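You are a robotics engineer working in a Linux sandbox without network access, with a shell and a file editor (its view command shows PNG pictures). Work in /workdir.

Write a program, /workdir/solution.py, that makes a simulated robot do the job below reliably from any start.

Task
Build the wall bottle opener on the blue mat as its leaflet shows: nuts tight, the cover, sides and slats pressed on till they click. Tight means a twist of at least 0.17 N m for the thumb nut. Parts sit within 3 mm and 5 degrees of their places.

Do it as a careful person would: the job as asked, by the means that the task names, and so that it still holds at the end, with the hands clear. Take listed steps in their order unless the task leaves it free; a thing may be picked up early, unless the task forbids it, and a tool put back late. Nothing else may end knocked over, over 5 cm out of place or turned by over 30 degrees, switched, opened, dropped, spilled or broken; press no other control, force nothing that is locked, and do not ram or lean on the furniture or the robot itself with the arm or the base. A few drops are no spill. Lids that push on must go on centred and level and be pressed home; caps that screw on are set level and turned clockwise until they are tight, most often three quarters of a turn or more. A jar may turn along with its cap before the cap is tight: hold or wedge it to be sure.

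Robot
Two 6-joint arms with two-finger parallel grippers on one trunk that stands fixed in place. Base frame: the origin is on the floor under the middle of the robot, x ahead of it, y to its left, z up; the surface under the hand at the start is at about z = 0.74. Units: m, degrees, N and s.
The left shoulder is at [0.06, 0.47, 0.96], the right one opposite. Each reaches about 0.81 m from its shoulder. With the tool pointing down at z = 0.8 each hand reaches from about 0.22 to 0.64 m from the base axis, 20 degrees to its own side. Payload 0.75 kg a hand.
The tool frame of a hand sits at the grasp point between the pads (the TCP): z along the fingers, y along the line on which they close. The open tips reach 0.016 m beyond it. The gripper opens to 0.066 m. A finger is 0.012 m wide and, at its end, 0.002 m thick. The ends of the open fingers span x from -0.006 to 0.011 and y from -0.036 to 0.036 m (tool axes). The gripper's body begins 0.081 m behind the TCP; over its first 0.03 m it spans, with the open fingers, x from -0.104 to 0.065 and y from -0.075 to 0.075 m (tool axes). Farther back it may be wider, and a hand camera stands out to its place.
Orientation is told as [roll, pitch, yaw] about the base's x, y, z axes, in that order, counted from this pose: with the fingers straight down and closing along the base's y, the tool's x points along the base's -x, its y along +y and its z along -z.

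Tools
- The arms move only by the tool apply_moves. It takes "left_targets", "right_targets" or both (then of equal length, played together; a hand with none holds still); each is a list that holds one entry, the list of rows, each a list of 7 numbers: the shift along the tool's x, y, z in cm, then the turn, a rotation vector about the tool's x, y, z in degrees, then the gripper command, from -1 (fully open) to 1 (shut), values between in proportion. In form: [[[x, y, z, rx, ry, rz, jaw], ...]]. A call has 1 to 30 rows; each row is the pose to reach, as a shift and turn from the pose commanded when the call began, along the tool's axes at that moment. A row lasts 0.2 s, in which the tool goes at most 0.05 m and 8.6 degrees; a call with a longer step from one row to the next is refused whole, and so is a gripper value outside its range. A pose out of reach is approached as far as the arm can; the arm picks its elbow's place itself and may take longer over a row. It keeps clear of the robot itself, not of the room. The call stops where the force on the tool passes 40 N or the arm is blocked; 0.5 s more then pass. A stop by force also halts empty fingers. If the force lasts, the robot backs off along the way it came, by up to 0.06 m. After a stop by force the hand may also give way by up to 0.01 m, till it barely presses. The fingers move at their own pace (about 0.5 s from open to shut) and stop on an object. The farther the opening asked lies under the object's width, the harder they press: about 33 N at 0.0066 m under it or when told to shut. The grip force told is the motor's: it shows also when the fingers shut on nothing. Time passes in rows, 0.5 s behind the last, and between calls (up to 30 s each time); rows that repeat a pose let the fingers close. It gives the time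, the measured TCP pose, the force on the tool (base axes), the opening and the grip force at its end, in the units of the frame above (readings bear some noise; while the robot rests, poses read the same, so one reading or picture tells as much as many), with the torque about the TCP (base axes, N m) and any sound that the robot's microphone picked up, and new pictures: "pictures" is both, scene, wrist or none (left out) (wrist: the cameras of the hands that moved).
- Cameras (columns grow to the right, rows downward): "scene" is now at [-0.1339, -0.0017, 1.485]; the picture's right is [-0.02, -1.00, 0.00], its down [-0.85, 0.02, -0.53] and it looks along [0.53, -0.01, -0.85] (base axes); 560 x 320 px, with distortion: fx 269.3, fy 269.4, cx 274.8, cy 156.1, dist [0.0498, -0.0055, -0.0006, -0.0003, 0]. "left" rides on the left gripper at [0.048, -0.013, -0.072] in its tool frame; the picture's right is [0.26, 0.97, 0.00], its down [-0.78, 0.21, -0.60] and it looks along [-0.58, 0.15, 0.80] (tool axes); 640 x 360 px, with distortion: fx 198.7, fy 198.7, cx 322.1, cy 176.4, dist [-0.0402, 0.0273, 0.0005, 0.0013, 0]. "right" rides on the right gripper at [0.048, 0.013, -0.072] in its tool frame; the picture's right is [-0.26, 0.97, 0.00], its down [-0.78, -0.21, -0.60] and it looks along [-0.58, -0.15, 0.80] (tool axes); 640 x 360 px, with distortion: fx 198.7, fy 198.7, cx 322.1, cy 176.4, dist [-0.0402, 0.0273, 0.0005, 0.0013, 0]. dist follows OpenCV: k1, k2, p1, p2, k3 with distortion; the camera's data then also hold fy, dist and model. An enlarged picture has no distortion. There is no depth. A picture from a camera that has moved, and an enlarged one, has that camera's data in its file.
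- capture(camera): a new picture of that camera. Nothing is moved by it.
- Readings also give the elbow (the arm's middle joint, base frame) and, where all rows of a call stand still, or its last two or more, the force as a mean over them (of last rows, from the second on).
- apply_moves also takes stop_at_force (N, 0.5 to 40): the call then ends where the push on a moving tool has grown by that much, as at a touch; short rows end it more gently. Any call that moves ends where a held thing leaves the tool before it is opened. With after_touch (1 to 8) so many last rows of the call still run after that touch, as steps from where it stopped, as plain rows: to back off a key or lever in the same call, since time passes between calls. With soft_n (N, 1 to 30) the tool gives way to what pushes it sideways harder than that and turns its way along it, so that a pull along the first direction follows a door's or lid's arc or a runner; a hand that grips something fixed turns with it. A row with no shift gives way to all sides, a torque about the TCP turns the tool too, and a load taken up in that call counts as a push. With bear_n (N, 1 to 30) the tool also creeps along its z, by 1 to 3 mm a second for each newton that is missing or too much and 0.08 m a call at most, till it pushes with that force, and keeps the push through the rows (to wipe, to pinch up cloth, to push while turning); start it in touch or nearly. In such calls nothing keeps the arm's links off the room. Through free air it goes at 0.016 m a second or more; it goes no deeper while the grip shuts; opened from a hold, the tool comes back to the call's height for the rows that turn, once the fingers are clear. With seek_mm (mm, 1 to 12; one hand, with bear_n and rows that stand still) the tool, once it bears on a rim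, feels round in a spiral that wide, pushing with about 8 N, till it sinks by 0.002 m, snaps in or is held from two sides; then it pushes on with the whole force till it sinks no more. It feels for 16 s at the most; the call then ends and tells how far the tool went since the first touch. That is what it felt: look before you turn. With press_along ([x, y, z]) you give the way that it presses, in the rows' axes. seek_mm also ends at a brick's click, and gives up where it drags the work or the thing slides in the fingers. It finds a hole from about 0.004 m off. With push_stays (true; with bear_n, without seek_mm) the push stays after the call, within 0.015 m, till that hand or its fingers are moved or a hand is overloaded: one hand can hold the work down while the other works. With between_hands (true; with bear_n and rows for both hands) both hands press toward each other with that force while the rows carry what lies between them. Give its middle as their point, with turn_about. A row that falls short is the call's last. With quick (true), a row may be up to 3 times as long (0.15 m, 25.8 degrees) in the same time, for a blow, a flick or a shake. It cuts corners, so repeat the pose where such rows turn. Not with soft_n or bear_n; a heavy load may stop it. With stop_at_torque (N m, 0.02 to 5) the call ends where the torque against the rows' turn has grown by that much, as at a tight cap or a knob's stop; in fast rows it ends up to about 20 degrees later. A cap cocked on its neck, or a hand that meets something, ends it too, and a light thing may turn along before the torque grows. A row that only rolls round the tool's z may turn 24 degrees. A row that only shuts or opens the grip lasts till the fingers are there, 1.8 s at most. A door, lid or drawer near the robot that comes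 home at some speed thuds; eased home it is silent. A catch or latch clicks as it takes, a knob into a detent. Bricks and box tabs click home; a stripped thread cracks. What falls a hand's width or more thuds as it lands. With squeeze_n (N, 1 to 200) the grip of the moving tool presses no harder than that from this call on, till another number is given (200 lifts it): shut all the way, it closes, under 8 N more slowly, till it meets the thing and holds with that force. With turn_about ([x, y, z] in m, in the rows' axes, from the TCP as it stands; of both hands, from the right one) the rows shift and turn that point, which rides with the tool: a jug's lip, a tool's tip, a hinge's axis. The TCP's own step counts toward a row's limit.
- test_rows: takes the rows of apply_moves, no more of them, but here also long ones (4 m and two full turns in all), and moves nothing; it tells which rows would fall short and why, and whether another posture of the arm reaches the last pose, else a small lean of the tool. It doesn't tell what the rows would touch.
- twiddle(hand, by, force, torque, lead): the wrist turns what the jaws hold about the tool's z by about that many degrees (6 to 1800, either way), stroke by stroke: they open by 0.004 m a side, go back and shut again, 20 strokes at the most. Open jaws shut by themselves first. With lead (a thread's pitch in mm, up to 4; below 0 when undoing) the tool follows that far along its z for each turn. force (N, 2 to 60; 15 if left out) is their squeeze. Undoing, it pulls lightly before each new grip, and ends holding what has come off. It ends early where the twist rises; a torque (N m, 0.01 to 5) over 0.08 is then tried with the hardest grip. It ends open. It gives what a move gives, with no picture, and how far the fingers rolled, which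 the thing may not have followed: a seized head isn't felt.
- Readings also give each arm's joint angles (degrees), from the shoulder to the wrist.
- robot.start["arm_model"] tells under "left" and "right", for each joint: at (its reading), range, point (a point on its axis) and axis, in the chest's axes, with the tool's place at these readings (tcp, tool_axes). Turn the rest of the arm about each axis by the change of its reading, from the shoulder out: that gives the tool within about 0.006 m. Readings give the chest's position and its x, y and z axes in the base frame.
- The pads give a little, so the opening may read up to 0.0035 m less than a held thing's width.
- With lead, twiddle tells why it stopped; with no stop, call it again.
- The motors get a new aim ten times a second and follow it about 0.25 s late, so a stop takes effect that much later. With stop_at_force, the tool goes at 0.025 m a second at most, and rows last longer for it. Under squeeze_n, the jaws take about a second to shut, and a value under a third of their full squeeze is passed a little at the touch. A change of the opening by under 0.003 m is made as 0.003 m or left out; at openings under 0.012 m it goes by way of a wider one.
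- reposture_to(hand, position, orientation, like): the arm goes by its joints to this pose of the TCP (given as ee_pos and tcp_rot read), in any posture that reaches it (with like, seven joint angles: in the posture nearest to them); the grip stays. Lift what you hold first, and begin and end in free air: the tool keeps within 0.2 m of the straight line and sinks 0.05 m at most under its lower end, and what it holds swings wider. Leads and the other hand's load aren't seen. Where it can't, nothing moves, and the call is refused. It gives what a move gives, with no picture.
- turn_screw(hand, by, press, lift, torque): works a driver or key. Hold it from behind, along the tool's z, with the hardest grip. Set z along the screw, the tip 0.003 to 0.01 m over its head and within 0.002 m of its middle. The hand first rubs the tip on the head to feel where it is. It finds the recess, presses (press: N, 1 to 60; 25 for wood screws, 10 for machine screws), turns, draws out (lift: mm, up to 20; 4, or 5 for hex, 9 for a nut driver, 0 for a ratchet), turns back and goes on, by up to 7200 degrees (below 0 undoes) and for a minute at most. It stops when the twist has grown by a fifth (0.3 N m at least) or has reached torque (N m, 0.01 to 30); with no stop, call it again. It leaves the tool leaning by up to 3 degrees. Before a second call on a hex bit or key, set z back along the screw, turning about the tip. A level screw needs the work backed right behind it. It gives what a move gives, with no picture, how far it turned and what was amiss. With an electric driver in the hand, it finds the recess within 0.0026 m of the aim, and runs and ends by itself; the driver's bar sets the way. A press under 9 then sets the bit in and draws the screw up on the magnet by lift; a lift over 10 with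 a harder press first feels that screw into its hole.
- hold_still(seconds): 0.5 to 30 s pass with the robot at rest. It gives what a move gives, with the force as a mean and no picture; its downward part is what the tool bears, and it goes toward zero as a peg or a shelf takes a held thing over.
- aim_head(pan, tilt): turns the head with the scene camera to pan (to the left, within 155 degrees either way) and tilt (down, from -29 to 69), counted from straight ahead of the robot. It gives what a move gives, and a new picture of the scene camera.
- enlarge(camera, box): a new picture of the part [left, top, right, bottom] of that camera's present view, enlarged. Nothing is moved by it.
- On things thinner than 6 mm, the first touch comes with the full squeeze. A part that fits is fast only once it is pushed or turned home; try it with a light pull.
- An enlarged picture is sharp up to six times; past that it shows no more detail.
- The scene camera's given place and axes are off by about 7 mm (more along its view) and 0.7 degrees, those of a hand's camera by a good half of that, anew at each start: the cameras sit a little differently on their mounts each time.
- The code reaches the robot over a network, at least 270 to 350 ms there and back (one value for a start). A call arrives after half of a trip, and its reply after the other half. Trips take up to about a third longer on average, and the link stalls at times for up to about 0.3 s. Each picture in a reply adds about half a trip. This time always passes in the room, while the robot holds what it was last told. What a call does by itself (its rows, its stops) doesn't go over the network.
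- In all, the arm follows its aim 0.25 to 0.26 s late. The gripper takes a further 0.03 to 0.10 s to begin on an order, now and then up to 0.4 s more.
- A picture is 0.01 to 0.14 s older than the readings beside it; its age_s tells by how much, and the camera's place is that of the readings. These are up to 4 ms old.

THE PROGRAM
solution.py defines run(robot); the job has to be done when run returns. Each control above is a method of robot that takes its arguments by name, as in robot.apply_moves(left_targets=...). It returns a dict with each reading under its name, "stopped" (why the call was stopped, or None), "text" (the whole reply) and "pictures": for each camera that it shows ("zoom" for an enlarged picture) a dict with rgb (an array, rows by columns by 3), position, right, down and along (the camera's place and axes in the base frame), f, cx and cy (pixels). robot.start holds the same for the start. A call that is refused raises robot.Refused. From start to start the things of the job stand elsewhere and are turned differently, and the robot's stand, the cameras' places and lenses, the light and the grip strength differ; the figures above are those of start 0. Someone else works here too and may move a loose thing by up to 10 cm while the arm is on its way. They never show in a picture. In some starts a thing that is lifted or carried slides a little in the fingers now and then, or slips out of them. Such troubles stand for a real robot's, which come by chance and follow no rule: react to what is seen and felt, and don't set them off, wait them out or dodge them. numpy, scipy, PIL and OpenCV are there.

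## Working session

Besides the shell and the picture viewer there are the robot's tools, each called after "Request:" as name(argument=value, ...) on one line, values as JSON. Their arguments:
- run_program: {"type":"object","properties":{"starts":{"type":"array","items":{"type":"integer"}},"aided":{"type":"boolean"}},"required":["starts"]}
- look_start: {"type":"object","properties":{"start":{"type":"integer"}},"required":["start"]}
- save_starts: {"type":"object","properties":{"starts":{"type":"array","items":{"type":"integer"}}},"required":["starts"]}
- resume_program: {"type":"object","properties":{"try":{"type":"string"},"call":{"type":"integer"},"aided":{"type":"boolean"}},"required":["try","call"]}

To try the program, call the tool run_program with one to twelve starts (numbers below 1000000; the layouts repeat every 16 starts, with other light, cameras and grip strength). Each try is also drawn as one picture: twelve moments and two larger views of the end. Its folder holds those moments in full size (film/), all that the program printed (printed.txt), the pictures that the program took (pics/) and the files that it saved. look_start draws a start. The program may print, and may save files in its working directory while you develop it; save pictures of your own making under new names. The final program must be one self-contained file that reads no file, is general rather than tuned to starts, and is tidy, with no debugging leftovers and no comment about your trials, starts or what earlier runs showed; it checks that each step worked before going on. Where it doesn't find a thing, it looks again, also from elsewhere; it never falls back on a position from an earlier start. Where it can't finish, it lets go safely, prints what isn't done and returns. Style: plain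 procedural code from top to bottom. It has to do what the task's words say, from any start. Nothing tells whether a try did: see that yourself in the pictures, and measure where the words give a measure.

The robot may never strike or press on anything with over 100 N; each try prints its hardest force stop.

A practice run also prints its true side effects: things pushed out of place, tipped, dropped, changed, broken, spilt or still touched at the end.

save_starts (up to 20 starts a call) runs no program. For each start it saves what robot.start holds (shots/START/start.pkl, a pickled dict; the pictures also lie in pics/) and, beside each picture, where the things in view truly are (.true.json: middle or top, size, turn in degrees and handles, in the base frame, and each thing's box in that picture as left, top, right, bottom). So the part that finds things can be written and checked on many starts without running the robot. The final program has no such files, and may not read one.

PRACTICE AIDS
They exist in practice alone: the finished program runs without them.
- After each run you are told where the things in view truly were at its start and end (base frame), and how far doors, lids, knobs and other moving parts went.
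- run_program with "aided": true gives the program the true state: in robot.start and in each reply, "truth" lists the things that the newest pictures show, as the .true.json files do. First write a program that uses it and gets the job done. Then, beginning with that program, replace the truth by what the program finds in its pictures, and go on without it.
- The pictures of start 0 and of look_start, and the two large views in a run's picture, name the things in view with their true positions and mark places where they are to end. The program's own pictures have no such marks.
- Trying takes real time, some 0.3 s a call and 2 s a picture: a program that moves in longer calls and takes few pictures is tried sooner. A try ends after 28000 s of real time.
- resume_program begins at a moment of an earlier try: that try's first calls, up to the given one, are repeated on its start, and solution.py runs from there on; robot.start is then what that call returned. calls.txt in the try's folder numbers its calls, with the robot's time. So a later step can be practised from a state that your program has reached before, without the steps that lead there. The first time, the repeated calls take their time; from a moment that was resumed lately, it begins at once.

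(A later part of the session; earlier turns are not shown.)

```bash
cd /workdir; head -c 29000 src/g_skills.py
```

```text
# ---------------------------------------------------------------- getting about and keeping track

HOMES = {'left': pose(DOWN, (0.25, 0.42, 1.05)), 'right': pose(DOWN, (0.25, -0.42, 1.05))}
KINDS = ('side', 'side', 'bottom', 'plinth', 'opener', 'slat', 'slat', 'cover', 'nut', 'nut', 'slug')
# Views for a hand's camera: the fingertips' place from the mat's middle, turn and lean. These are the
# left hand's; the right hand's are their mirror images.
FIRST_VIEWS = [((-0.14, 0.1, 0.17), 0, 0), ((-0.12, 0.08, 0.1), -50, 25), ((-0.1, 0.05, 0.09), -100, 30)]
MORE_VIEWS = [((-0.2, 0.05, 0.13), -90, 25), ((-0.03, 0.12, 0.12), 0, 30), ((-0.04, 0.16, 0.14), 40, 30), ((-0.2, 0.16, 0.15), 20, 0)]


def travel_to(job, arm, joints):
    path = plan_way(job, arm, joints)
    if path is None and joint_margin(joints_for(arm, raised(grip_pose(arm), 0.03))) > 0:
        move(arm, raised(grip_pose(arm), 0.03))
        path = plan_way(job, arm, joints)
    return path is not None and not follow(arm, path)['stopped']


def go_home(job, arm):
    home = joints_at(arm['hand'], HOMES[arm['hand']])
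    return np.abs(arm['joints'] - home).max() < 4 * DEG or travel_to(job, arm, home)


def travel(job, arm, goal):
    """Takes the fingers to a pose in free air, after the other arm has made room."""
    return all(go_home(job, other) for other in job['arms'] if other is not arm) and travel_to(job, arm, joints_for(arm, goal))


def go_to_view(job, arm, view):
    """Takes the hand to a view, or as near to it as the arm reaches with ease."""
    (x, y, z), turn, lean = view
    side = 1 if arm['hand'] == 'left' else -1
    for back, aside in ((0, 0), (0.02, 0.04), (0.04, 0.08), (0.06, 0.12), (0.08, 0.16)):
        goal = hand_pose(carry(job['bench']['pose'], np.array([x - back, (y + aside) * side, z])), turn * side * DEG, lean * DEG)
        if reach_costs(arm, goal) + room_costs(arm, goal[None], FULL_OPENING, things(job))[0] < 3:
            return travel(job, arm, goal)
    return False


def missing(job):
    kinds = list(KINDS)
    for part in job['parts']:
        kinds.remove(part['kind'])
    return kinds


def find_missing(job, picture, screens=(), fallen=False):
    """Looks for each part whose place isn't known; for one that may have fallen, also on its side."""
    for kind in missing(job):
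        angles = (0, *TIPPED.get(kind, ())) if fallen else (0,)
        found = [search(job, picture, kind, [*things(job), *screens], angle) for angle in angles]
        part = max(filter(None, found), key=lambda body: body['merit'] + 0.08 * upright(body['pose']), default=None)
        if part is not None:
            job['parts'].append(dict(part, state='loose', askew=(3 if fallen else 0.1) * DEG))


def look_for_parts(job, arm, fallen=False):
    picture = look(job, arm)
    if picture is not None:
        find_missing(job, picture, [fingers_of(arm)], fallen)


def look_round(job, views, fallen=False):
    """Looks for the missing parts with the hands' cameras."""
    for arm, view in itertools.product(job['arms'], views):
        if missing(job) and go_to_view(job, arm, view):
            look_for_parts(job, arm, fallen)


def stands_there(job, picture, part):
    trial = dict(part)
    fine_fit([picture], [trial], things(job, part), [mover([trial], spread(0.002, 0.0005, 0, DEG))])
    return trial['seen'] <= 12 or merit_of(job, picture, trial, things(job, part)) > 0.3


def follow_board(job, picture):
    """Brings the board, with what is built on it, up to the picture; if it has left its place, it is looked for all round."""
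    board, built = job['board'], assembly(job)

    def fit_from(frame):
        trial = [dict(body, pose=frame @ invert(board['pose']) @ body['pose']) for body in built]
        group = mover(trial, spread(0.006, 0, 0, 1.5 * DEG))
        rough_fit(picture, trial, [], group)
        return fine_fit([picture], trial, things(job, *built), [group])[0], trial
    fits = [fit_from(board['pose'])]
    if fits[0][0] < 0.6 and (found := search(job, picture, 'board', [], least=0.3)):
        found = refit(picture, found, BOARD_SHIFTS)['pose']
        turn = yaw_of(found) + np.pi * (found[:3, 0] @ board['pose'][:3, 0] < 0)
        fits.append(fit_from(flat(*found[:2, 3], board['pose'][2, 3], turn)))
    match, fitted = max(fits, key=lambda fit: fit[0])
    for body, new in zip(built, fitted if match > 0.4 else built):
        body['pose'] = new['pose']
    board['stirred'] = True


def survey(job, lost=None):
    """Checks from above that all is where it was, and finds anew what isn't, first of all the lost part."""
    job['parts'] = [part for part in job['parts'] if part is not lost]
    for arm in job['arms']:
        go_home(job, arm)
    picture = overview(job, carry(job['bench']['pose'], grid(*AREA, 0.04).reshape(-1, 3)))
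    follow_board(job, picture)
    job['parts'] = [part for part in job['parts'] if part['state'] != 'loose' or stands_there(job, picture, part)]
    find_missing(job, picture, fallen=True)
    look_round(job, FIRST_VIEWS + MORE_VIEWS, fallen=True)


def get_ready(job):
    """Finds the board and the parts, and lets each arm learn its errors. Returns whether the board was found."""
    for arm in job['arms']:
        reposture(arm, joints_at(arm['hand'], HOMES[arm['hand']]))
    for pan, tilt in ((3, 50), (-6, 56), (10, 44)):
        job['robot'].aim_head(pan=pan, tilt=tilt)
        picture = overview(job, np.array([(x, y, TABLE) for x in (0.23, 0.74) for y in (-0.34, 0.44)]))
        given = picture['pose']
        if find_bench(job, picture):
            break
    else:
        return False
    job['scene fix'] = picture['pose'] @ invert(given)
    job['board'].update(stirred=False, start=job['board']['pose'])
    find_missing(job, picture)
    for arm, view in itertools.product(job['arms'], FIRST_VIEWS):
        if go_to_view(job, arm, view):
            if np.array_equal(arm['fingers'], np.eye(4)):
                measure_fingers(arm)
            look_for_parts(job, arm)
    look_round(job, MORE_VIEWS)
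    return True


# ---------------------------------------------------------------- picking up and putting down

def squared(grip, kind):
    """The part's pose in the tool's frame once the fingers have squared it and drawn it to their middle."""
    axes = grip[:3, :3]
    faces = np.cross(axes[:, 2], np.cross((0, 1, 0), axes[:, 2])) if kind in ROUND else axes[:, np.abs(axes[1]).argmax()]
    turn = rotation(np.cross(faces * np.sign(faces[1]), (0, 1, 0)) * (abs(faces[1]) > np.cos(15 * DEG)))
    grip = pose(turn, TIP - turn @ TIP) @ grip
    return pose(place=(0, -carry(grip, UP * 0.0145)[1], 0)) @ grip


def holds(arm, width):
    return width - 0.0045 < arm['gap'] < width + 0.002


def let_go(arm):
    """Opens the fingers and lifts them clear."""
    set_opening(arm, min(FULL_OPENING, arm['gap'] + 0.01))
    arm['held'] = None
    move(arm, backed(grip_pose(arm), HOVER))


def take_hold(job, plan):
    """Looks at a thing from close by, and shuts the fingers on it. Returns whether they hold it."""
    arm, body = plan['arm'], plan['part']
    arm['opening'], expected = plan['opening'], body['pose']
    if not travel(job, arm, backed(body['pose'] @ plan['grasp'], HOVER)):
        return False
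    if look(job, arm, body, body is not job['board']) is None:
        job['sought in vain'].append((body['kind'], middle_of(body)))
        return False
    if size(difference(expected, body['pose'])[3:]) > 15 * DEG:
        plan['outdated'] = True
        return False
    goal = body['pose'] @ plan['grasp']
    for _ in range(3):
        move(arm, backed(goal, 0.012))
        move(arm, goal, 0.003)
        off = difference(goal, grip_pose(arm))
        if size(off[:2]) < 0.0025 and abs(off[2]) < 0.002:
            break
    if size(off[:3]) < 0.005:
        for opening in [*np.arange(plan['opening'], plan['width'] + 0.004, -0.012)[1:], 0]:
            set_opening(arm, opening)
        if holds(arm, plan['width']) or 'any hold' in plan and arm['gap'] > 0.008:
            return True
        set_opening(arm, plan['opening'])
    move(arm, backed(goal, HOVER))
    return False


def pick_up(job, plan):
    arm, part = plan['arm'], plan['part']
    if not take_hold(job, plan):
        return False
    part.update(state='held', grip=squared(invert(grip_pose(arm)) @ part['pose'], part['kind']), width=arm['gap'] + 0.001)
    part['came from'] = plan['goal'] if 'any hold' in plan else part['pose']
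    arm.update(held=part, clicked=False)
    move(arm, backed(grip_pose(arm), HOVER))
    return holds(arm, part['width'])


def seen_well(job, arm):
    """Looks, twice if need be, till the picture agrees with what is known of the board and the held part."""
    return any(look(job, arm) is not None for _ in range(2))


def carry_to(job, arm, goal):
    """Carries the held part to this pose. Returns whether it is still held, and seen well there."""
    part = arm['held']
    return travel(job, arm, goal @ invert(part['grip'])) and holds(arm, part['width']) and seen_well(job, arm)


def put_down(job, arm, rest):
    """Sets the held part down at a free place. Returns whether it is seen there afterwards."""
    part = arm['held']
    if not carry_to(job, arm, raised(rest, HOVER)):
        return False
    if clearance(arm, (rest @ invert(part['grip']))[None], part['width'], things(job))[1][0] < 0:
        return False
    move(arm, raised(rest, 0.01) @ invert(part['grip']))
    move(arm, rest @ invert(part['grip']), 0.002)
    if (grip_pose(arm) @ part['grip'])[2, 3] > rest[2, 3] + 0.0015:
        bear(arm, rest @ invert(part['grip']), 2)
    if (grip_pose(arm) @ part['grip'])[2, 3] > rest[2, 3] + 0.005:
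        job['blocked rests'].append(rest[:3, 3])
        move(arm, raised(grip_pose(arm), 0.02))
        return False
    part.update(state='loose', pose=rest, askew=0.5 * DEG)
    let_go(arm)
    return look(job, arm, part) is not None


def free_hand(job, arm):
    """Empties a hand: at a free place if it can, else just over what is under it. Returns whether the part's place is known."""
    part = arm['held']
    if holds(arm, part['width']):
        rest = best_rest(arm, part, [part['came from'], *rests(job, part)], things(job))
        if rest is not None and put_down(job, arm, rest):
            return True
    if arm['held'] is not None and holds(arm, part['width']):
        points = np.vstack([carry(part['grip'], part['shape']['corners']), *gripper_points(arm['hand'], arm['gap'])])
        way = flat(0, 0, 0) - np.arange(0, 0.2, 0.002)[:, None, None] * np.outer((0, 0, 1, 0), (0, 0, 0, 1))
        room = distance(placed(way @ grip_pose(arm), points), things(job)).min(1)
        move(arm, way[np.argmax(room < 0.003)] @ grip_pose(arm))
    if arm['held'] is not None:
        part['state'] = 'loose'
        let_go(arm)
    return False


def slide_board(job, plan):
    """Drags the board by a handle, with a pull that grows while it lags. Returns whether it is then seen near its goal."""
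    arm, board = plan['arm'], job['board']
    if not take_hold(job, plan):
        return False
    grasp = invert(board['pose']) @ grip_pose(arm)
    way = np.array(between(board['pose'], plan['goal'], 0.001, 0.2 * DEG)) @ grasp
    tips, pull, reached = placed(way, TIP[None])[:, 0, :2], np.zeros(2), 0
    for _ in range(14 + len(way) // 4):
        ahead = min(reached + 7, len(way) - 1)
        stopped = bear(arm, way[ahead], 3, 3, pull)['stopped']
        tip = carry(grip_pose(arm), TIP)[:2]
        pull, reached = pull + 280 * (tips[ahead] - tip), np.linalg.norm(tips - tip, axis=1).argmin()
        job['log']('pull', pull, reached, len(way), (tips[ahead] - tip) * 1e3)
        if stopped or size(tips[-1] - tip) < 0.0015 or size(pull) > 24 or not holds(arm, plan['width']):
            break
    ease(arm)
    frame = grip_pose(arm) @ invert(grasp)
    frame = flat(*frame[:2, 3], board['pose'][2, 3], yaw_of(frame))
    for body in assembly(job)[::-1]:
        body['pose'] = frame @ invert(board['pose']) @ body['pose']
    board['stirred'] = True
    let_go(arm)
    return look(job, arm, board, False) is not None and size(difference(board['pose'], plan['goal'])[:2]) < 0.012


def ease(arm):
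    """Takes the load off an arm that is in touch."""
    return follow(arm, np.linspace(arm['target'], arm['joints'], 4)[1:], free=False)


# ---------------------------------------------------------------- fitting the parts

# The height over its place at which a part meets its studs, ring, groove or pegs.
ENTRY = {'plinth': 0.029, 'opener': 0.019, 'nut': 0.014, 'slug': 0.008, 'cover': 0.008, 'bottom': 0.008, 'side': 0.0093, 'slat': 0.009}
CLICKING = ('cover', 'side', 'slat')
HALF_TONGUE = {'bottom': 0.036, 'side': 0.03}
# Where a fingertip can press on a part (mm).
TOPS = {'plinth': ((-25, 0, 10), (25, 0, 10)), 'opener': ((-34, 0, 5), (34, 0, 5)), 'slug': ((0, 0, 20),),
        'cover': ((0, 0, 26),), 'bottom': ((0, 0, 49),), 'side': ((0, 0, 52),), 'slat': ((0, 0, 10), (0, -30, 10), (0, 30, 10))}
TOUCH = 4
# The height over its place at which a nut meets the thread, and the twist at which a stroke ends.
THREAD, TIGHTENING = 0.006, 0.22
CLEAR_OF_NUT = 0.022


def held_at(job, part, offset):
    """The fingers' pose at which the held part has this pose in the frame of its place."""
    return job['board']['pose'] @ part['place'] @ offset @ invert(part['grip'])


def held_offset(job, arm):
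    return invert(job['board']['pose'] @ arm['held']['place']) @ grip_pose(arm) @ arm['held']['grip']


def outward(part):
    """Which way along its y a panel's place faces away from the board's middle."""
    return np.sign(part['place'][:2, 1] @ part['place'][:2, 3])


def stud_view(job, arm, over):
    """A pose for the held part near this one, at which the hand's camera sees much of the studs past it."""
    part, board = arm['held'], job['board']
    shifts = grid((-0.045, -0.045), (0.046, 0.046), 0.015).reshape(-1, 3)
    poses = board['pose'] @ pose(place=shifts) @ over
    grips = poses @ invert(part['grip'])
    costs = reach_costs(arm, grips) + room_costs(arm, grips, part['width'], things(job)) + CHANCE.uniform(0, 1, len(grips))
    fingers = fingers_of(arm)
    for number, (frame, grip) in enumerate(zip(poses, grips)):
        screens = [dict(part, pose=frame), dict(fingers, pose=grip), *assembly(job)[1:]]
        points = carry(invert(board['pose']), edge_samples(dict(arm['camera'], pose=grip @ arm['mount']), [board], screens)['point'])
        costs[number] += size(shifts[number]) / 0.03 - min(((points[:, 2] > 0.021) & (points[:, 0] < 0)).sum(), 28) / 4
    return poses[costs.argmin()]


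def approach(job, arm):
    """Brings the held part over its place, after a look from where it doesn't hide that place."""
    part, board = arm['held'], job['board']
    over = flat(0, 0.004 * outward(part), 0.05) if part['kind'] == 'side' else flat(0, 0, max(0.03, ENTRY[part['kind']] + 0.014))
    over = part['place'] @ over
    if not carry_to(job, arm, stud_view(job, arm, over) if part['kind'] in ('plinth', 'opener') else board['pose'] @ over):
        return False
    move(arm, board['pose'] @ over @ invert(part['grip']))
    return True


def feel_for(job, arm, spots, point=np.zeros(3), tilt=np.eye(3)):
    """Leads a point of the held part over these spots of its mouth, in light touch, till it sinks in."""
    part = arm['held']
    entry, trim = ENTRY[part['kind']], np.zeros(2)

    def with_point_at(spot, height):
        return held_at(job, part, pose(tilt, np.r_[spot, height] + point - tilt @ point))
    move(arm, with_point_at(spots[0], entry + 0.007))
    if not seen_well(job, arm):
        return False
    move(arm, with_point_at(spots[0], entry), 0.002)
    job['board']['stirred'] = True
    for spot in spots:
        for _ in range(3):
            bear(arm, with_point_at(spot + trim, entry), TOUCH, 3)
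            place = carry(held_offset(job, arm), point) - point
            if place[2] < entry - 0.0025:
                return True
            miss = spot - place[:2]
            if size(miss) < 0.0008:
                break
            trim = np.clip(trim + np.clip(0.7 * miss, -0.0012, 0.0012), -0.004, 0.004)
    return False


def catch_thread(job, arm):
    """Turns the held nut back and then clockwise under a light push, as far as the arm has room, so that its thread takes."""
    turns = np.arange(-10, 11) * 6 * DEG
    grips = held_at(job, arm['held'], flat(0, 0, THREAD + 0.001, turns))
    barred = turns[reach_costs(arm, grips) + room_costs(arm, grips, STROKE_OPENING, things(job)) > 7]
    last, first = max(barred[barred < 0], default=-np.inf), min(barred[barred > 0], default=np.inf)
    arc = grips[(turns > last) & (turns < min(first, max(last, turns[0]) + 64 * DEG))]
    for grip in [*arc[-1:], *arc[::-2], arc[0]]:
        bear(arm, grip, TOUCH, 4)


def lower_onto(job, arm):
    """Puts the held part over its studs, ring or pegs and lowers it. Returns whether it went in."""
    part = arm['held']
    turns = np.arange(12) * 1.15
    spots = np.vstack([(0, 0), np.linspace(0.0012, 0.003, 12)[:, None] * np.column_stack([np.cos(turns), np.sin(turns)])])
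    if not feel_for(job, arm, spots):
        return False
    drop, height = DROP.get(part['kind'], 0), held_offset(job, arm)[2, 3]
    if part['kind'] == 'nut':
        bear(arm, held_at(job, part, flat(0, 0, THREAD + 0.001)), TOUCH)
    else:
        for level in np.append(np.arange(height, drop + 0.005, -0.006), min(height, drop + 0.003)):
            bear(arm, held_at(job, part, flat(0, 0, level)), 2.5)
    if part['kind'] in CLICKING:
        ease(arm)
    sunk = ENTRY['nut'] - 0.003 if part['kind'] == 'nut' else min(drop + 0.005, ENTRY[part['kind']] - 0.0015)
    return (look(job, arm) is not None or sits_well(part)) and held_offset(job, arm)[2, 3] < sunk


def hook_into(job, arm):
    """Puts one end of the held panel into its groove, draws it up to the groove's end and levels it.

    Returns whether both ends went in.
    """
    part = arm['held']
    end = 1 if carry(invert(part['grip']), TIP)[0] > 0 else -1
    corners = np.outer((end, -end), (HALF_TONGUE[part['kind']], 0, 0))
    spots = np.array([(-3 * end, y * outward(part)) for y in (2, 0.8, 0, -0.8, -1.5, 0, 1.5, 2.5, 0, -2.5)]) * MM
    if not feel_for(job, arm, spots, corners[0], about(1, 4.5 * DEG * end)):
        return False
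    for _ in range(3):
        if not seen_well(job, arm):
            return False
        low, high = carry(held_offset(job, arm), corners) - corners
        if max(low[2], high[2]) < ENTRY[part['kind']] - 0.0015:
            bear(arm, held_at(job, part, flat(0, 0, max(low[2], 0.002))), TOUCH - 1)
            return True
        if low[2] > ENTRY[part['kind']] - 0.0015:
            return False
        job['board']['stirred'] = True
        slope = np.arcsin((high[2] - low[2]) / size(corners[0] * 2))
        for share in (1, 1, 0.6, 0.2, -0.3):
            tilt = about(1, share * slope * end)
            spot = np.array([0.0025 * end, 0, ENTRY[part['kind']] - 0.003])
            bear(arm, held_at(job, part, pose(tilt, spot + corners[0] - tilt @ corners[0])), TOUCH - 1, 3)
    return False


def push_down(arm, goal, forces=(8, 13, 18, 23, 28, 32)):
    """Pushes down ever harder till something clicks, and eases off."""
    for force in forces:
        if arm['clicked'] or bear(arm, goal, force, 5)['stopped']:
            break
    ease(arm)


def press_on(job, part, top):
    """Presses a part home with the shut fingertips. Returns the arm that did; or None."""
    point = np.array(top) * MM + UP * 0.009
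    plan = plan_touch(job, carry(part['pose'], point))
    if plan is None:
        return None
    arm, goal = plan
    touch = invert(part['pose']) @ goal
    if not travel(job, arm, raised(goal, HOVER)):
        return None
    look(job, arm)
    arm.update(opening=0, clicked=False)
    move(arm, raised(part['pose'] @ touch, 0.01))
    move(arm, part['pose'] @ touch, 0.002)
    push_down(arm, raised(part['pose'] @ touch, -0.005), *[] if part['kind'] in CLICKING else [(3, 7)])
    move(arm, raised(part['pose'] @ touch, HOVER))
    set_opening(arm, STROKE_OPENING)
    return arm


def screw_stroke(arm, grips):
    """Turns a nut through these poses of the fingers, and goes back open; over the nut if they have lost it.

    Returns whether it was held, and whether the twist ended the stroke.
    """
    width, path = GRASPS['nut'][2] * MM, joints_for(arm, grips)
    if size(difference(grip_pose(arm), grips[0])[:2]) > 0.004:
        move(arm, raised(grip_pose(arm), max(0, grips[0][2, 3] + CLEAR_OF_NUT - grip_pose(arm)[2, 3])))
        move(arm, raised(grips[0], CLEAR_OF_NUT))
    move(arm, grips[0])
    set_opening(arm, 0)
    arm['target'] = arm['joints']
    stopped = holds(arm, width) and 'torque' in str(follow(arm, path[1:], free=False, stop_at_torque=TIGHTENING)['stopped'])
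    held = holds(arm, width)
    set_opening(arm, STROKE_OPENING)
    if not held:
        move(arm, raised(grip_pose(arm), CLEAR_OF_NUT))
        path = joints_for(arm, raised(grips, CLEAR_OF_NUT))
    back = path[np.abs(path - arm['joints']).sum(1).argmin()::-2]
    follow(arm, np.vstack([back[1:], path[0]]), quick=True)
    return held, stopped and held


def screw_tight(job, nut):
    """Turns a nut down its stud, till the twist has ended two strokes or the fingers have long been sliding
    round it. Returns whether it got so far and the nut is seen down."""
    stroke = plan_stroke(job, nut)
    if stroke is None:
        return False
    arm, turns, lean = stroke
    arm['opening'] = STROKE_OPENING
    if not travel(job, arm, raised(hand_pose(nut_centre(job, nut), turns[0], lean), HOVER)):
        return False
    height, down, stops, misses, turned_down = height_over_place(job, arm, nut, THREAD), False, 0, 0, 0
    for count in range(1, int(4500 * DEG / np.ptp(turns))):
        centre = nut_centre(job, nut) - UP * (0.0015 if down else 0)
        held, stopped = screw_stroke(arm, hand_pose(centre, turns, lean))
        if stopped or not held or count % 3 == 0:
            height = height_over_place(job, arm, nut, THREAD)
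        down = height is not None and height < 0.0015
        stops, misses = stops + (stopped and down), misses + (not held or stopped and not down)
        turned_down += np.ptp(turns) * (held and down)
        tight = stops == 2 or turned_down > 1000 * DEG
        job['log']('stroke', count, held, stopped, height)
        if tight or misses == 4:
            break
    move(arm, raised(grip_pose(arm), HOVER))
    return tight and in_place(job, arm, nut)


def height_over_place(job, arm, part, lift=0.0):
    """Looks how far the highest end of a part that was let go stands over its place; None if it isn't seen there."""
    place = job['board']['pose'] @ part['place']
    part.update(state='set', lift=lift, pose=raised(place, lift / 2))
    job['board']['stirred'] = True
    seen = look(job, arm, part) is not None
    place, corners = job['board']['pose'] @ part['place'], part['shape']['corners']
    off, part['pose'] = carry(part['pose'], corners) - carry(place, corners), place
    job['log']('over place', off.max(0) * 1e3, off.min(0) * 1e3)
    return off[:, 2].max() if seen else None


def in_place(job, arm, part, lift=0.0):
    """Looks, if need be from farther up too, whether a part sits at its place or up to the lift over it."""
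    height = height_over_place(job, arm, part, lift + 0.002)
    if height is None and joint_margin(joints_for(arm, raised(grip_pose(arm), 0.025))) > 0:
        move(arm, raised(grip_pose(arm), 0.025))
        height = height_over_place(job, arm, part, lift + 0.002)
    return height is not None and height < 0.0023 + lift


def fit_part(job, arm):
    """Fits the held part. Returns whether it has clicked home or is seen at its place afterwards."""
    part = arm['held']
    kind = part['kind']
    for _ in range(3):
        if not approach(job, arm):
            return False
        if hook_into(job, arm) if kind in SLOTTED else lower_onto(job, arm):
            break
        ease(arm)
        move(arm, raised(grip_pose(arm), 0.02))
    else:
        return False
    if kind == 'nut':
        catch_thread(job, arm)
    push_down(arm, raised(grip_pose(arm), -0.003), *[] if kind in CLICKING else [()])
    let_go(arm)
    if kind == 'nut':
        return in_place(job, arm, part, THREAD + 0.002)
    for top in TOPS[kind] * 2:
        seen = in_place(job, arm, part)
        if arm['clicked'] if kind in CLICKING else seen:
            return True
        arm = press_on(job, part, top) or arm
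    return seen or in_place(job, arm, part)
```

```bash
cd /workdir; tail -c +29001 src/g_skills.py; cat src/h_run.py; cat exp.py; cat solution.py
```

```text
# ---------------------------------------------------------------- the job

# The leaflet's steps: the part, and its place on the board (mm and degrees).
STEPS = [(kind, flat(u * MM, v * MM, z * MM, yaw * DEG)) for kind, u, v, z, yaw in (
    ('plinth', -90, 0, 20, 0), ('opener', -90, 0, 30, 0), ('nut', -135, 0, 35, 0), ('nut', -45, 0, 35, 0),
    ('slug', 16, 0, 20, 0), ('cover', 16, 0, 20, 0), ('bottom', 147.15, 0, 12, 90),
    ('side', 108, 43, 10.6, 0), ('side', 108, -43, 10.6, 0), ('slat', 137, 0, 62.6, 0), ('slat', 79, 0, 62.6, 0))]


def do_step(job, kind, place):
    """Brings a part of this kind to its place, making up for what goes wrong. Returns whether that step is done."""
    job['failures'] = 0
    for _ in range(16):
        plan = plan_step(job, kind, place)
        job['log']('PLAN', kind, plan and (plan['move'], plan['arm']['hand'], round(float(plan['cost']), 1), round(-np.arcsin(plan['grasp'][2, 0]) / DEG), np.round(carry(plan['grasp'], TIP) * 1e3)))
        arm, part, worked = None, None, False
        if plan is None:
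            useless = [body for body in job['parts'] if body['kind'] == kind and body['state'] == 'loose']
            job['sought in vain'] = [(kind, middle_of(body)) for body in useless] * 2
        elif plan['move'] == 'slide':
            worked = slide_board(job, plan)
        else:
            arm, part = plan['arm'], plan['part']
            part['place'] = invert(job['board']['pose']) @ plan['goal']
            if pick_up(job, plan):
                worked = put_down(job, arm, plan['goal']) if plan['move'] == 'rest' else fit_part(job, arm)
            if worked and plan['move'] == 'fit':
                return kind != 'nut' or any(screw_tight(job, part) for _ in range(2))
            worked |= 'outdated' in plan
        if not worked:
            job['log']('FAILED', kind)
            job['failures'] += 1 if plan else 3
            known = arm is not None and arm['held'] is not None and free_hand(job, arm)
            if job['failures'] > 7:
                break
            survey(job, None if known else part)
    return False


def centre_board(job):
    """Slides the board back to the mat's middle as far as it has left that."""
    for _ in range(4):
        plan = plan_centring(job)
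        if plan is None:
            return
        if not slide_board(job, plan):
            survey(job)


def steps_for(job):
    """The leaflet's steps, with the side that is farther from the robot before the other."""
    steps = list(STEPS)
    steps[7:9] = sorted(steps[7:9], key=lambda step: -(job['board']['pose'] @ step[1])[0, 3])
    return steps


def make_job(robot):
    return {'robot': robot, 'arms': [make_arm(robot, hand) for hand in HANDS], 'scene fix': np.eye(4), 'parts': [],
            'sought in vain': [], 'blocked rests': [], 'failures': 0}


def run(robot):
    job = make_job(robot)
    left = list(STEPS)
    try:
        if not get_ready(job):
            print('Nothing is done: the board and the mat were not found.')
            return
        left = steps_for(job)
        while left and do_step(job, *left[0]):
            left.pop(0)
            if len(left) in (3, 0):
                centre_board(job)
    except robot.Refused as refusal:
        print('The robot refused a call:', refusal)
    try:
        for arm in job['arms']:
            if arm['held'] is not None:
                free_hand(job, arm)
            go_home(job, arm)
    except robot.Refused as refusal:
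        print('The hands could not be taken clear:', refusal)
    print('Not done: ' + ', '.join(kind for kind, _ in left) if left else 'The bottle opener is built.')
"""development harness: logs, truth comparison, overlays, checkpoints"""
import sys,os; sys.path.insert(0,'/workdir')
import main
from main import *
from dbg import draw
from col import NAMES
import pickle,time,json,functools
cv2.setNumThreads(1)
np.set_printoptions(precision=1,suppress=True,linewidth=200)
ST={'truth':None,'n':0,'calls':0,'depth':0,'keep':0}
U=np.r_[[1e3]*3,[57.3]*3]
def tbodies(tr): return [{'kind':NAMES[t['name']],'c':np.array(t['centre']),'yaw':t['yaw'],'tilt':t['tilt']} for t in tr if t['name'] in NAMES]
def log(*a):
    with np.printoptions(precision=2):print(' '*ST['depth']+'#%d'%ST['calls'],*a,file=ST['f'],flush=True)
class Wrap:
    def __init__(s,r): s.r=r;s.start=r.start;s.Refused=r.Refused;s.log=open('replies.txt','w');ST['f']=open('log.txt','w')
    def __getattr__(s,n):
        f=getattr(s.r,n)
        def g(**k):
            r=f(**k);ST['calls']+=1
            if 'clock' in r:ST['last']=r
            if r.get('truth'):ST['truth']=r['truth']
            if r.get('heard') or r.get('stopped') or any('reach' in x for x in r):log('!!',r.get('heard'),r.get('stopped'),[x for x in r if 'reach' in x])
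            s.log.write('#%d %s %s\n%s\n'%(ST['calls'],n,{a:b for a,b in k.items() if 'targets' not in a},r['text'].split('truth')[0][:1500]));s.log.flush()
            return r
        return g
def rel(job,body):
    T=tbodies(ST['truth'] or []);b=[t for t in T if t['kind']=='board'];c=[t for t in T if t['kind']==body['kind']]
    if not b or not c:return ''
    Bt=flat(*b[0]['c'][:2],TABLE+.002,b[0]['yaw']*DEG);Be=job['board']['pose']
    e=carry(invert(Be),middle_of(body));t=min(c,key=lambda t:size(carry(invert(Bt),t['c'])-e));tt=carry(invert(Bt),t['c'])
    return 'true %s err %s tilt %.0f/%.0f'%(np.round(tt*1e3),(e-tt)*1e3,np.degrees(np.arccos(min(1,body['pose'][2,2]))),t['tilt'])
_look=main.look
def look(job,arm,target=None,close=True):
    r=_look(job,arm,target,close);pics,bodies,fitted,members,match,cam,n,good=job.pop('debug');ST['n']+=1
    F=[b for b in fitted if 'image' in b];S=[b for b in fitted if b.get('kind') in('fingers','surroundings')];B=[b for b in fitted if 'shape' in b and b['kind'] not in('fingers','surroundings')]
    cv2.imwrite('L%03d.jpg'%ST['n'],np.hstack([cv2.resize(draw(p,B,S),(640,360)) for p in F]))
    b=arm['held'] or target
    if ST['keep']:pickle.dump(dict(pics=[dict({k:p[k] for k in('pose','focal','centre','lens')},image=cv2.imencode('.png',p['image'].round().astype(np.uint8))[1]) for p in F],bodies=[{k:x.get(k) for k in('kind','pose','state')} for x in B],fingers=(S[0]['pose'],arm['gap']+.002*(arm['held'] is not None)),truth=ST['truth'],target=[i for i,x in enumerate(B) if b and x['kind']==b['kind'] and size(x['pose'][:3,3]-b['pose'][:3,3])<.002][:1]),open('L%03d.pkl'%ST['n'],'wb'))
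    o='' if b is None else '%s %.2f/%d %s'%(b['kind'],b['match'],b['seen'],rel(job,b))
    if arm['held'] is not None and 'place' in b:
        d=difference(np.eye(4),held_offset(job,arm))*U
        if size(d[:3])<60:o+=' at %s'%np.round(d,1)
    log('L%d'%ST['n'],'ok' if r is not None else 'BAD','x%d m%.2f brd %.2f/%d cam %.1f/%.1f'%(n,match,job['board']['match'],job['board']['seen'],*[size(x) for x in((cam['twists']@cam['moved'])*U).reshape(2,3)]),o)
    return r
main.look=look
def traced(name):
    f=getattr(main,name)
    def g(*a,**k):
        log(name,*[x for x in a if isinstance(x,str)]);ST['depth']+=1;r=f(*a,**k);ST['depth']-=1
        if r is False:log(name,'FALSE')
        return r
    setattr(main,name,g)
for n in'take_hold put_down slide_board catch_thread lower_onto hook_into push_down screw_tight survey press_on free_hand centre_board'.split():
    if hasattr(main,n):traced(n)
_bear=main.bear
def bear(arm,goal,force,*a,**k):
    r=_bear(arm,goal,force,*a,**k);job=ST['job'];p=arm['held']
    d=difference(np.eye(4),held_offset(job,arm)) if p is not None and 'place' in p else difference(goal,grip_pose(arm))
    log('  bear',force,np.round(d*U,1),r[arm['hand']+'_wrist_force']);return r
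main.bear=bear
_follow=main.follow
def follow(arm,path,free=True,**k):
    q=arm['joints'];pl=arm['play'].copy();r=_follow(arm,path,free,**k)
    if free and not r['stopped']:
        with open('moves.pkl','ab') as f:pickle.dump(dict(n=ST['calls'],hand=arm['hand'],q0=q,path=np.array(path),q=arm['joints'],aim=joints_at(arm['hand'],arm['aim']),play=pl,held=arm['held'] and arm['held']['kind'],F=r[arm['hand']+'_wrist_force']),f)
    return r
main.follow=follow
def save(job,name):
    j={k:v for k,v in job.items() if k not in('robot','debug','log')};j['arms']=[dict(a,robot=None) for a in job['arms']];pickle.dump(j,open(name,'wb'))
def load(robot,name):
    j=pickle.load(open(name,'rb'));j['robot']=robot;j['log']=log;j.setdefault('blocked rests',[]);ST['job']=j
    for a in j['arms']:a['robot']=robot
    for b in things(j)+j['parts']:
        if b['kind'] in SHAPES:b['shape']=SHAPES[b['kind']]
    j['surroundings']['shape']=SURROUNDINGS
    return j
def new_job(robot):
    ST['job']=dict(make_job(robot),log=log);return ST['job']
def steps(job,which,base=0):
    for i in which:
        save(job,'s%d_%d.pkl'%(i,base+ST['calls']));t=time.time();ok=main.do_step(job,*steps_for(job)[i]);ok and i in(7,10) and main.centre_board(job);print(i,STEPS[i][0],ok,'%.0fs'%(time.time()-t),end='; ',flush=True)
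        if not ok:return False
    save(job,'s11_%d.pkl'%(base+ST['calls']));return True
def whole(robot,keep=0):
    job=new_job(Wrap(robot));ST['keep']=keep
    if not get_ready(job):print('NO BENCH');return
    log('MISSING',missing(job))
    steps(job,range(11))
    for a in job['arms']:go_home(job,a)
    import resource;print('cpu %.0f rss %d'%(time.process_time(),resource.getrusage(0).ru_maxrss>>10))
import sys; sys.path.insert(0,'/workdir')
from exp import *
def run(robot): whole(robot,1)
```

```bash
cd /workdir; cat t_grip4.py; cat t_grip.py | head -40; cat t_fall.py; ls runs/ | tail -30; grep -h 'L[0-9]* .* cover' runs/040_start67/log.txt
```

```text
from t_grip import *
import glob
def setup(f):
    d,pics,bodies,fing=loadL(f);g=lambda k:[b for b in bodies if b['kind']==k][0]
    job={'bench':g('bench'),'board':g('board')};return d,pics,bodies,fing,job
def tilt(b):return np.degrees(np.arccos(np.clip(b['pose'][2,2],-1,1)))
def truth(d,job,b):
    ST['truth']=d['truth'];return rel(job,b)
def held(f):
    d,pics,bodies,fing,job=setup(f);h=[b for b in bodies if b['state']=='held'][0];main.grip_pose=lambda a:fing['pose'];arm={'held':h}
    t=time.time();fit_grip(pics,arm,fing,[fing]);fine_fit(pics,[h],[fing],[mover([h],grip_doubt(arm,.002))],FINER)
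    print(f[5:],h['kind'],'%.2f'%h['match'],truth(d,job,h),'%.1fs'%(time.time()-t),flush=True)
def fallen(f,quiet=False):
    d,pics,bodies,fing,job=setup(f)
    if not d['target']:return
    h=bodies[d['target'][0]]
    if h['kind'] not in ROUND or h['state']!='loose':return
    sc=[fing]+[b for b in bodies if b is not h];t=time.time();t0=tilt(h);fit_fallen(job,pics,h,sc);fine_fit(pics,[h],sc,[mover([h],spread(.002,.001,DEG,DEG))],FINER)
    if not quiet or abs(tilt(h)-t0)>10:print(f[5:],h['kind'],'%.2f'%h['match'],truth(d,job,h),'%.1fs'%(time.time()-t),flush=True)
    return 1
if __name__=='__main__':
  L=lambda r,n:'runs/%s/L%03d.pkl'%(r,n)
  if sys.argv[1]=='0':
    for n in (102,103,105,107,112,113):held(L('038_start60',n))
    for n in (20,22,25,27):held(L('038_start52',n))
    held(L('038_start62',18));held(L('038_start76',66));held(L('038_start76',73))
    for n in (22,23,39,40,41):fallen(L('038_start62',n))
    for n in (62,63):fallen(L('038_start76',n))
  else:
    print(sum(fallen(f,True) or 0 for f in sorted(glob.glob('runs/038_start[45]*/L*.pkl'))),'checked')
from exp import *
def loadL(f):
    d=pickle.load(open(f,'rb'))
    pics=[dict(p,image=cv2.imdecode(p['image'],1).astype(np.float32)) for p in d['pics']]
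    bodies=[dict(b,shape=SHAPES[b['kind']]) for b in d['bodies']]
    fing={'kind':'fingers','shape':finger_shape(d['fingers'][1]),'pose':d['fingers'][0]}
    return d,pics,bodies,fing
if __name__=='__main__':
  out=[]
  for n in (21,22,23,24):
    d,pics,bodies,fing=loadL('runs/032_start42/L%03d.pkl'%n)
    held=[b for b in bodies if b['state']=='held'][0]
    main.grip_pose=lambda a:fing['pose']
    arm={'held':held};p0=held['pose']
    t=time.time();fit_grip(pics,arm,fing,[fing]);fine_fit(pics,[held],[fing],[mover([held],grip_doubt(arm,.002))],FINER)
    print(n,difference(p0,held['pose'])*U,held['match'],time.time()-t)
    out.append(cv2.resize(draw(pics[1],[held],[fing]),(640,360)))
  cv2.imwrite('v/x.png',np.vstack([np.hstack(out[:2]),np.hstack(out[2:])]))
from t_grip4 import *
def allh(f):
    d,pics,bodies,fing,job=setup(f)
    if not d['target']:return
    part=bodies[d['target'][0]]
    if part['kind'] not in sys.argv[2:] or part['state']!='loose':return
    screens=[fing]+[b for b in bodies if b is not part]
    middle = middle_of(part)
    spot = (*middle[:2], resting_height(job, part['kind'], middle[None])[0])
    out={}
    for name,frames in [('now',[part['pose']])]+[(t,[flat(*spot, yaw * DEG) @ lying(part['kind'], t) for yaw in (range(0, 360, 20) if t == 90 else [0])]) for t in (0,*TIPPED[part['kind']])]:
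        best=(0,0,0)
        for fr in frames:
            trial=dict(part,pose=fr);g=mover([trial],spread(0.005, 0.002, 2 * DEG, 8 * DEG),middle)
            rough_fit(pics[0],[trial],screens,g,False);fine_fit(pics[:1],[trial],screens,[g]);fine_fit(pics,[trial],screens,[g],FINER)
            best=max(best,(round(trial['match'],2),trial['seen'],round((trial['pose'][2,3]-fr[2,3])*1e3,1)))
        out[name]=best
    print(f[9:],part['kind'],' '.join('%s:%.2f/%d/%.1f'%(k,*v) for k,v in out.items()),truth(d,job,part)[-12:],flush=True)
fs=sorted(glob.glob('runs/038_start[4567]*/L*.pkl'))
for f in fs[int(sys.argv[1])::2]:allh(f)
033_start42
034_start42
035_start28
036_start28
037_start28
038_start48
038_start49
038_start51
038_start52
038_start55
038_start56
038_start59
038_start60
038_start61
038_start62
038_start63
038_start76
039_start62
040_start65
040_start66
040_start67
040_start68
040_start69
040_start71
040_start72
040_start78
040_start79
040_start87
040_start92
040_start94
 #439 L50 ok x2 m0.75 brd 0.80/164 cam 0.7/0.3 cover 0.70/290 true [246. -63.  11.] err [-0.1 -0.  -0.2] tilt 0/0
#447 L51 ok x5 m0.70 brd 0.74/420 cam 0.5/0.0 cover 0.58/265 true [19.  0. 62.] err [ 0.1 -1.4  0.2] tilt 1/1 at [ 1.3 -3.3 29.8 -0.7 -0.3 -0.1]
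 #451 L52 ok x5 m0.69 brd 0.79/308 cam 1.3/0.3 cover 0.57/200 true [18.  0. 44.] err [-0.3 -0.2 -4.5] tilt 16/1 at [  0.8  -4.5   7.6 -15.4   2.9  -0.4]
 #457 L53 BAD x5 m0.63 brd 0.79/288 cam 1.2/0.6 cover 0.38/253 true [17. -2. 45.] err [-0.6  1.5 -3.4] tilt 1/14 at [-1.9 -1.1  8.5 -0.8  0.6  0.6]
#463 L54 ok x5 m0.70 brd 0.73/397 cam 0.2/0.1 cover 0.55/251 true [19. -4. 62.] err [-1.4  1.8 -4. ] tilt 0/14 at [-0.6 -2.3 25.6 -0.2 -0.   0.2]
 #467 L55 ok x5 m0.69 brd 0.81/389 cam 0.2/0.0 cover 0.53/251 true [17. -2. 51.] err [-1.1  0.9 -3.9] tilt 1/14 at [-1.4 -1.  14.7 -0.8  0.4  0.3]
 #473 L56 ok x5 m0.70 brd 0.79/298 cam 0.2/0.1 cover 0.56/251 true [18. -2. 37.] err [-1.8  0.9 -3.2] tilt 1/13 at [-0.4 -0.4  1.4  0.7 -0.2  0.2]
#484 L57 ok x5 m0.69 brd 0.68/218 cam 0.2/0.1 cover 0.67/275 true [16.  1. 34.] err [ 0.3 -0.9  0.2] tilt 1/0
#497 L59 ok x1 m0.82 brd 0.85/193 cam 0.3/0.0 cover 0.91/211 true [16.  1. 33.] err [-0.  -1.  -1.5] tilt 0/0
```

```bash
cd /workdir; grep -v '  bear\|stroke\|pull\|over place' runs/040_start94/log.txt | cut -c1-200; ls runs/040_start94/*.pkl | grep -v '/L'
```

```text
#17 L1 ok x5 m0.81 brd 0.82/194 cam 6.6/2.8 
#19 L2 ok x1 m0.75 brd 0.76/287 cam 2.9/0.2 
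#21 L3 ok x1 m0.74 brd 0.73/252 cam 0.5/0.4 
#32 L4 ok x1 m0.81 brd 0.84/231 cam 10.8/3.9 
#34 L5 ok x1 m0.77 brd 0.82/318 cam 2.4/0.9 
#36 L6 ok x1 m0.75 brd 0.71/233 cam 0.6/0.4 
#36 MISSING []
#36 PLAN plinth ('fit', 'left', 1.0, 15, array([0., 0., 4.]))
#36 take_hold
 #41 L7 ok x1 m0.75 brd 0.90/28 cam 0.5/0.2 plinth 0.96/291 true [-145. -215.   15.] err [ 0.1 -0.   0. ] tilt 0/0
#50 L8 ok x5 m0.69 brd 0.60/256 cam 1.9/0.2 plinth 0.94/278 true [-94. -47.  67.] err [ 0.9  0.7 -0.3] tilt 1/1
#51 lower_onto
 #54 L9 ok x1 m0.85 brd 0.85/238 cam 1.8/0.2 plinth 0.94/277 true [-92.  -1.  62.] err [0.4 0.4 1. ] tilt 0/0 at [-1.6 -0.6 38.  -0.1  0.3  0.1]
 #62 L10 ok x1 m0.79 brd 0.72/305 cam 0.3/0.2 plinth 0.90/266 true [-91.  -1.  28.] err [ 0.5  0.6 -0.2] tilt 1/1 at [-0.5 -0.4  2.8 -0.6  0.2 -0.1]
#62 push_down
#67 L11 ok x1 m0.82 brd 0.79/391 cam 0.4/0.0 plinth 0.93/282 true [-91.   0.  25.] err [0.6 0.5 0.4] tilt 0/0
#67 PLAN opener ('fit', 'left', 1.1, 20, array([-8.,  0.,  2.]))
#67 take_hold
 #70 L12 ok x1 m0.72 brd 0.77/303 cam 1.3/0.1 opener 0.79/339 true [-132. -139.   20.] err [-0.6  0.3  0.4] tilt 0/0
#77 L13 ok x1 m0.71 brd 0.60/284 cam 0.3/0.2 opener 0.77/412 true [-77. -34.  71.] err [-0.8  0.1  0.4] tilt 1/1 at [ 12.1 -34.   30.9  -1.    0.3  -0.9]
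#78 lower_onto
 #81 L14 ok x1 m0.81 brd 0.79/228 cam 1.3/0.5 opener 0.85/416 true [-91.   0.  65.] err [ 0.5 -0.4  0.5] tilt 0/0 at [-0.5 -0.4 25.   0.2  0.2  0.2]
 #87 L15 ok x1 m0.75 brd 0.66/316 cam 0.2/0.0 opener 0.83/401 true [-91.  -1.  45.] err [0.8 0.2 0.7] tilt 1/1 at [-0.2 -1.   5.3 -0.7  0.3  0.3]
#87 push_down
#92 L16 ok x1 m0.76 brd 0.70/448 cam 0.4/0.1 opener 0.83/355 true [-90.  -1.  40.] err [-0.  -0.   0.2] tilt 0/0
#92 PLAN nut ('rest', 'left', 0.0, -9, array([-0., -1., 13.]))
#92 take_hold
 #96 L17 ok x1 m0.73 brd 0.00/0 cam 0.2/0.0 nut 0.74/198 true [-277.  147.    8.] err [-0.8  1.8 -0.2] tilt 0/0
#100 put_down
 #105 L18 ok x5 m0.69 brd 0.78/155 cam 1.5/0.3 nut 0.68/219 true [-141. -127.   54.] err [-0.1  1.2 -1.1] tilt 1/1 at [ 2.5  2.6 41.2  1.1 -0.6  0.3]
 #111 L19 ok x1 m0.72 brd 0.80/150 cam 0.3/0.1 nut 0.70/200 true [-143. -127.   12.] err [ 0.1  0.4 -0.2] tilt 0/0
#111 PLAN nut ('fit', 'left', 0.3, 15, array([-0.,  0., 12.]))
#111 take_hold
 #114 L20 ok x5 m0.67 brd 0.77/174 cam 1.5/0.2 nut 0.61/233 true [-143. -127.   12.] err [-0.2 -0.5  0.4] tilt 0/0
#119 !! None stopped in row 17 (left hand): the held thing left the tool; the commanded pose is now the measured one []
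#119 FAILED nut
#119 free_hand
#122 free_hand FALSE
#122 survey
 #130 L21 ok x1 m0.77 brd 0.75/221 cam 0.3/0.1 
#130 PLAN nut ('fit', 'left', 2.0, 40, array([ 0., -0., 12.]))
#130 take_hold
 #133 L22 ok x1 m0.71 brd 0.00/0 cam 0.5/0.0 nut 0.74/257 true [-219.  -30.    8.] err [-0.8  0.7  0.1] tilt 0/0
#137 !! None stopped in row 7 (left hand): the held thing left the tool; the commanded pose is now the measured one []
#137 FAILED nut
#137 free_hand
#140 free_hand FALSE
#140 survey
 #149 L23 ok x1 m0.77 brd 0.75/218 cam 0.2/0.1 
 #151 L24 ok x1 m0.77 brd 0.75/194 cam 0.3/0.1 
 #153 L25 ok x5 m0.70 brd 0.69/207 cam 0.9/0.2 
 #155 L26 ok x1 m0.72 brd 0.73/252 cam 0.8/0.2 
#155 PLAN nut ('fit', 'left', 2.6, 45, array([ 0.,  0., 12.]))
#155 take_hold
 #159 L27 ok x4 m0.69 brd 0.56/76 cam 3.0/0.8 nut 0.77/223 true [-215.  -27.    8.] err [-1.1  0.  -2.2] tilt 1/0
#166 L28 BAD x5 m0.54 brd 0.40/169 cam 4.2/0.7 nut 0.79/236 true [-134.    0.   82.] err [-1.3  1.1 -3.4] tilt 0/1 at [ 0.9  0.7 33.1 -0.3 -0.4  0. ]
#168 L29 BAD x5 m0.53 brd 0.34/183 cam 4.9/0.4 nut 0.77/238 true [-134.    0.   82.] err [-1.2  1.1 -3.5] tilt 0/1 at [ 0.9  0.7 33.  -0.3 -0.4  0. ]
#168 FAILED nut
#168 free_hand
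 #168 put_down
  #173 L30 ok x5 m0.67 brd 0.67/371 cam 2.7/0.7 nut 0.75/241 true [ -77. -132.   50.] err [-1.8 -0.1  0.4] tilt 1/1
  #179 L31 ok x5 m0.65 brd 0.74/166 cam 0.1/0.1 nut 0.68/261 true [ -76. -128.   12.] err [-0.5  0.6  0.5] tilt 0/0
#179 survey
 #188 L32 ok x1 m0.76 brd 0.80/193 cam 1.8/0.6 
 #190 L33 ok x1 m0.73 brd 0.75/209 cam 1.3/0.1 
#190 PLAN nut ('fit', 'left', 0.3, 20, array([ 0., -0., 12.]))
#190 take_hold
 #193 L34 ok x5 m0.67 brd 0.76/155 cam 0.7/0.1 nut 0.71/241 true [ -76. -128.   12.] err [-0.1  0.4  0.3] tilt 0/0
#202 L35 ok x5 m0.65 brd 0.65/385 cam 1.3/0.2 nut 0.78/259 true [-137.    1.   76.] err [0.5 1.  0.8] tilt 1/1 at [-0.4  2.6 31.3  0.6  0.4  0.3]
#203 lower_onto
 #206 L36 ok x5 m0.68 brd 0.69/374 cam 0.2/0.1 nut 0.78/259 true [-136.   -1.   66.] err [0.5 0.7 1.2] tilt 0/0 at [-0.5 -0.  21.7 -0.1 -0.   0.3]
 #242 L37 ok x5 m0.69 brd 0.68/307 cam 0.4/0.1 nut 0.80/259 true [-135.    0.   52.] err [0.9 0.6 0.9] tilt 6/6 at [ 0.3 -0.3  7.5 -3.4  5.  -0.4]
#242 catch_thread
#249 push_down
#254 L38 ok x5 m0.64 brd 0.66/334 cam 0.7/0.5 nut 0.76/247 true [-135.    0.   51.] err [ 0.6 -0.3  1.1] tilt 1/0
#254 screw_tight
 #258 L39 ok x5 m0.61 brd 0.64/130 cam 1.0/0.3 nut 0.73/225 true [-135.    0.   51.] err [ 0.4 -0.2 -0.2] tilt 0/0
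 #278 L40 ok x1 m0.78 brd 0.56/109 cam 0.4/0.3 nut 0.78/257 true [-135.    0.   50.] err [-0.5 -0.8 -0.4] tilt 0/0
 #298 L41 ok x1 m0.80 brd 0.78/113 cam 0.6/0.1 nut 0.78/253 true [-135.    1.   49.] err [-0.1 -0.4 -0.5] tilt 0/0
 #318 L42 ok x1 m0.74 brd 0.75/114 cam 0.5/0.1 nut 0.77/254 true [-135.    1.   48.] err [ 0.  -1.3 -0.5] tilt 0/0
 #340 L43 ok x4 m0.71 brd 0.75/114 cam 0.3/0.2 nut 0.78/250 true [-135.    0.   46.] err [ 0.  -0.2  0.1] tilt 0/0
 #355 !! None stopped in row 5 (left hand): the torque grew by the amount asked; the commanded pose is now the measured one []
 #360 L44 ok x1 m0.76 brd 0.76/116 cam 0.2/0.0 nut 0.75/249 true [-135.   -1.   45.] err [0.  0.7 0.1] tilt 0/0
 #363 !! None stopped in row 3 (left hand): the torque grew by the amount asked; the commanded pose is now the measured one []
 #368 L45 ok x1 m0.76 brd 0.72/110 cam 0.2/0.1 nut 0.77/251 true [-134.   -1.   45.] err [-0.9  0.8 -0.1] tilt 0/0
 #371 L46 ok x1 m0.71 brd 0.76/132 cam 0.3/0.1 nut 0.71/227 true [-134.   -1.   45.] err [-0.9  0.7  0.1] tilt 1/0
#371 PLAN nut ('rest', 'left', 3.2, 55, array([-0.,  0., 12.]))
#371 take_hold
 #376 L47 BAD x5 m0.77 brd 0.84/216 cam 34.4/3.5 nut 0.57/4 true [-134.   -1.   45.] err [ -2.2  20.9 -33.2] tilt 97/0
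#376 take_hold FALSE
#376 FAILED nut
#376 survey
#383 PLAN nut ('rest', 'left', 7.8, -30, array([-17.,   0.,  12.]))
#383 take_hold
 #387 L48 BAD x5 m0.47 brd 0.88/82 cam 20.9/2.5 nut 0.40/159 true [-232.  -34.   10.] err [-5.   6.4 -2.7] tilt 0/90
#387 take_hold FALSE
#387 FAILED nut
#387 survey
#394 PLAN nut ('rest', 'left', 4.8, 35, array([ 0., -0., 12.]))
#394 take_hold
 #398 L49 ok x5 m0.69 brd 0.88/74 cam 32.2/3.3 nut 0.64/235 true [-232.  -34.   10.] err [-0.   2.8 -1.6] tilt 82/90
#398 take_hold FALSE
#398 PLAN nut ('slide', 'left', 1.9, 15, array([-100.,    0.,   28.]))
#398 slide_board
 #398 take_hold
  #400 L50 ok x5 m0.72 brd 0.74/231 cam 4.7/1.6 board 0.74/231 true [ 0.  0. 24.] err [-0.  -0.   0.5] tilt 0/0
 #414 L51 ok x1 m0.74 brd 0.76/216 cam 0.5/0.1 board 0.76/216 true [-0.  0. 24.] err [-0.   0.   0.5] tilt 0/0
#414 PLAN nut None
#414 FAILED nut
#414 survey
 #423 L52 ok x1 m0.77 brd 0.83/183 cam 6.9/0.6 
 #425 L53 ok x1 m0.76 brd 0.78/256 cam 0.4/0.4 
#425 PLAN nut ('rest', 'left', 5.3, -40, array([-17.,  -3.,  12.]))
#425 take_hold
 #429 L54 BAD x5 m0.64 brd 0.52/90 cam 1.6/0.5 nut 0.34/72 true [-135.    0.   45.] err [ -2.5  41.2 -13.3] tilt 90/0
#429 take_hold FALSE
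#429 FAILED nut
#429 survey
 #438 L55 ok x1 m0.78 brd 0.81/187 cam 1.5/0.3 
 #440 L56 ok x1 m0.77 brd 0.79/261 cam 1.2/0.1 
#440 PLAN nut ('rest', 'left', 13.6, 60, array([-0.,  0., 12.]))
#440 take_hold
 #444 L57 ok x5 m0.68 brd 0.73/266 cam 0.7/0.4 nut 0.59/137 true [-135.    0.   45.] err [ -6.4  55.2 -34.7] tilt 77/0
#444 take_hold FALSE
#444 PLAN nut None
#444 FAILED nut
runs/040_start94/moves.pkl
runs/040_start94/s0_36.pkl
runs/040_start94/s1_67.pkl
runs/040_start94/s2_92.pkl
runs/040_start94/s3_371.pkl
```

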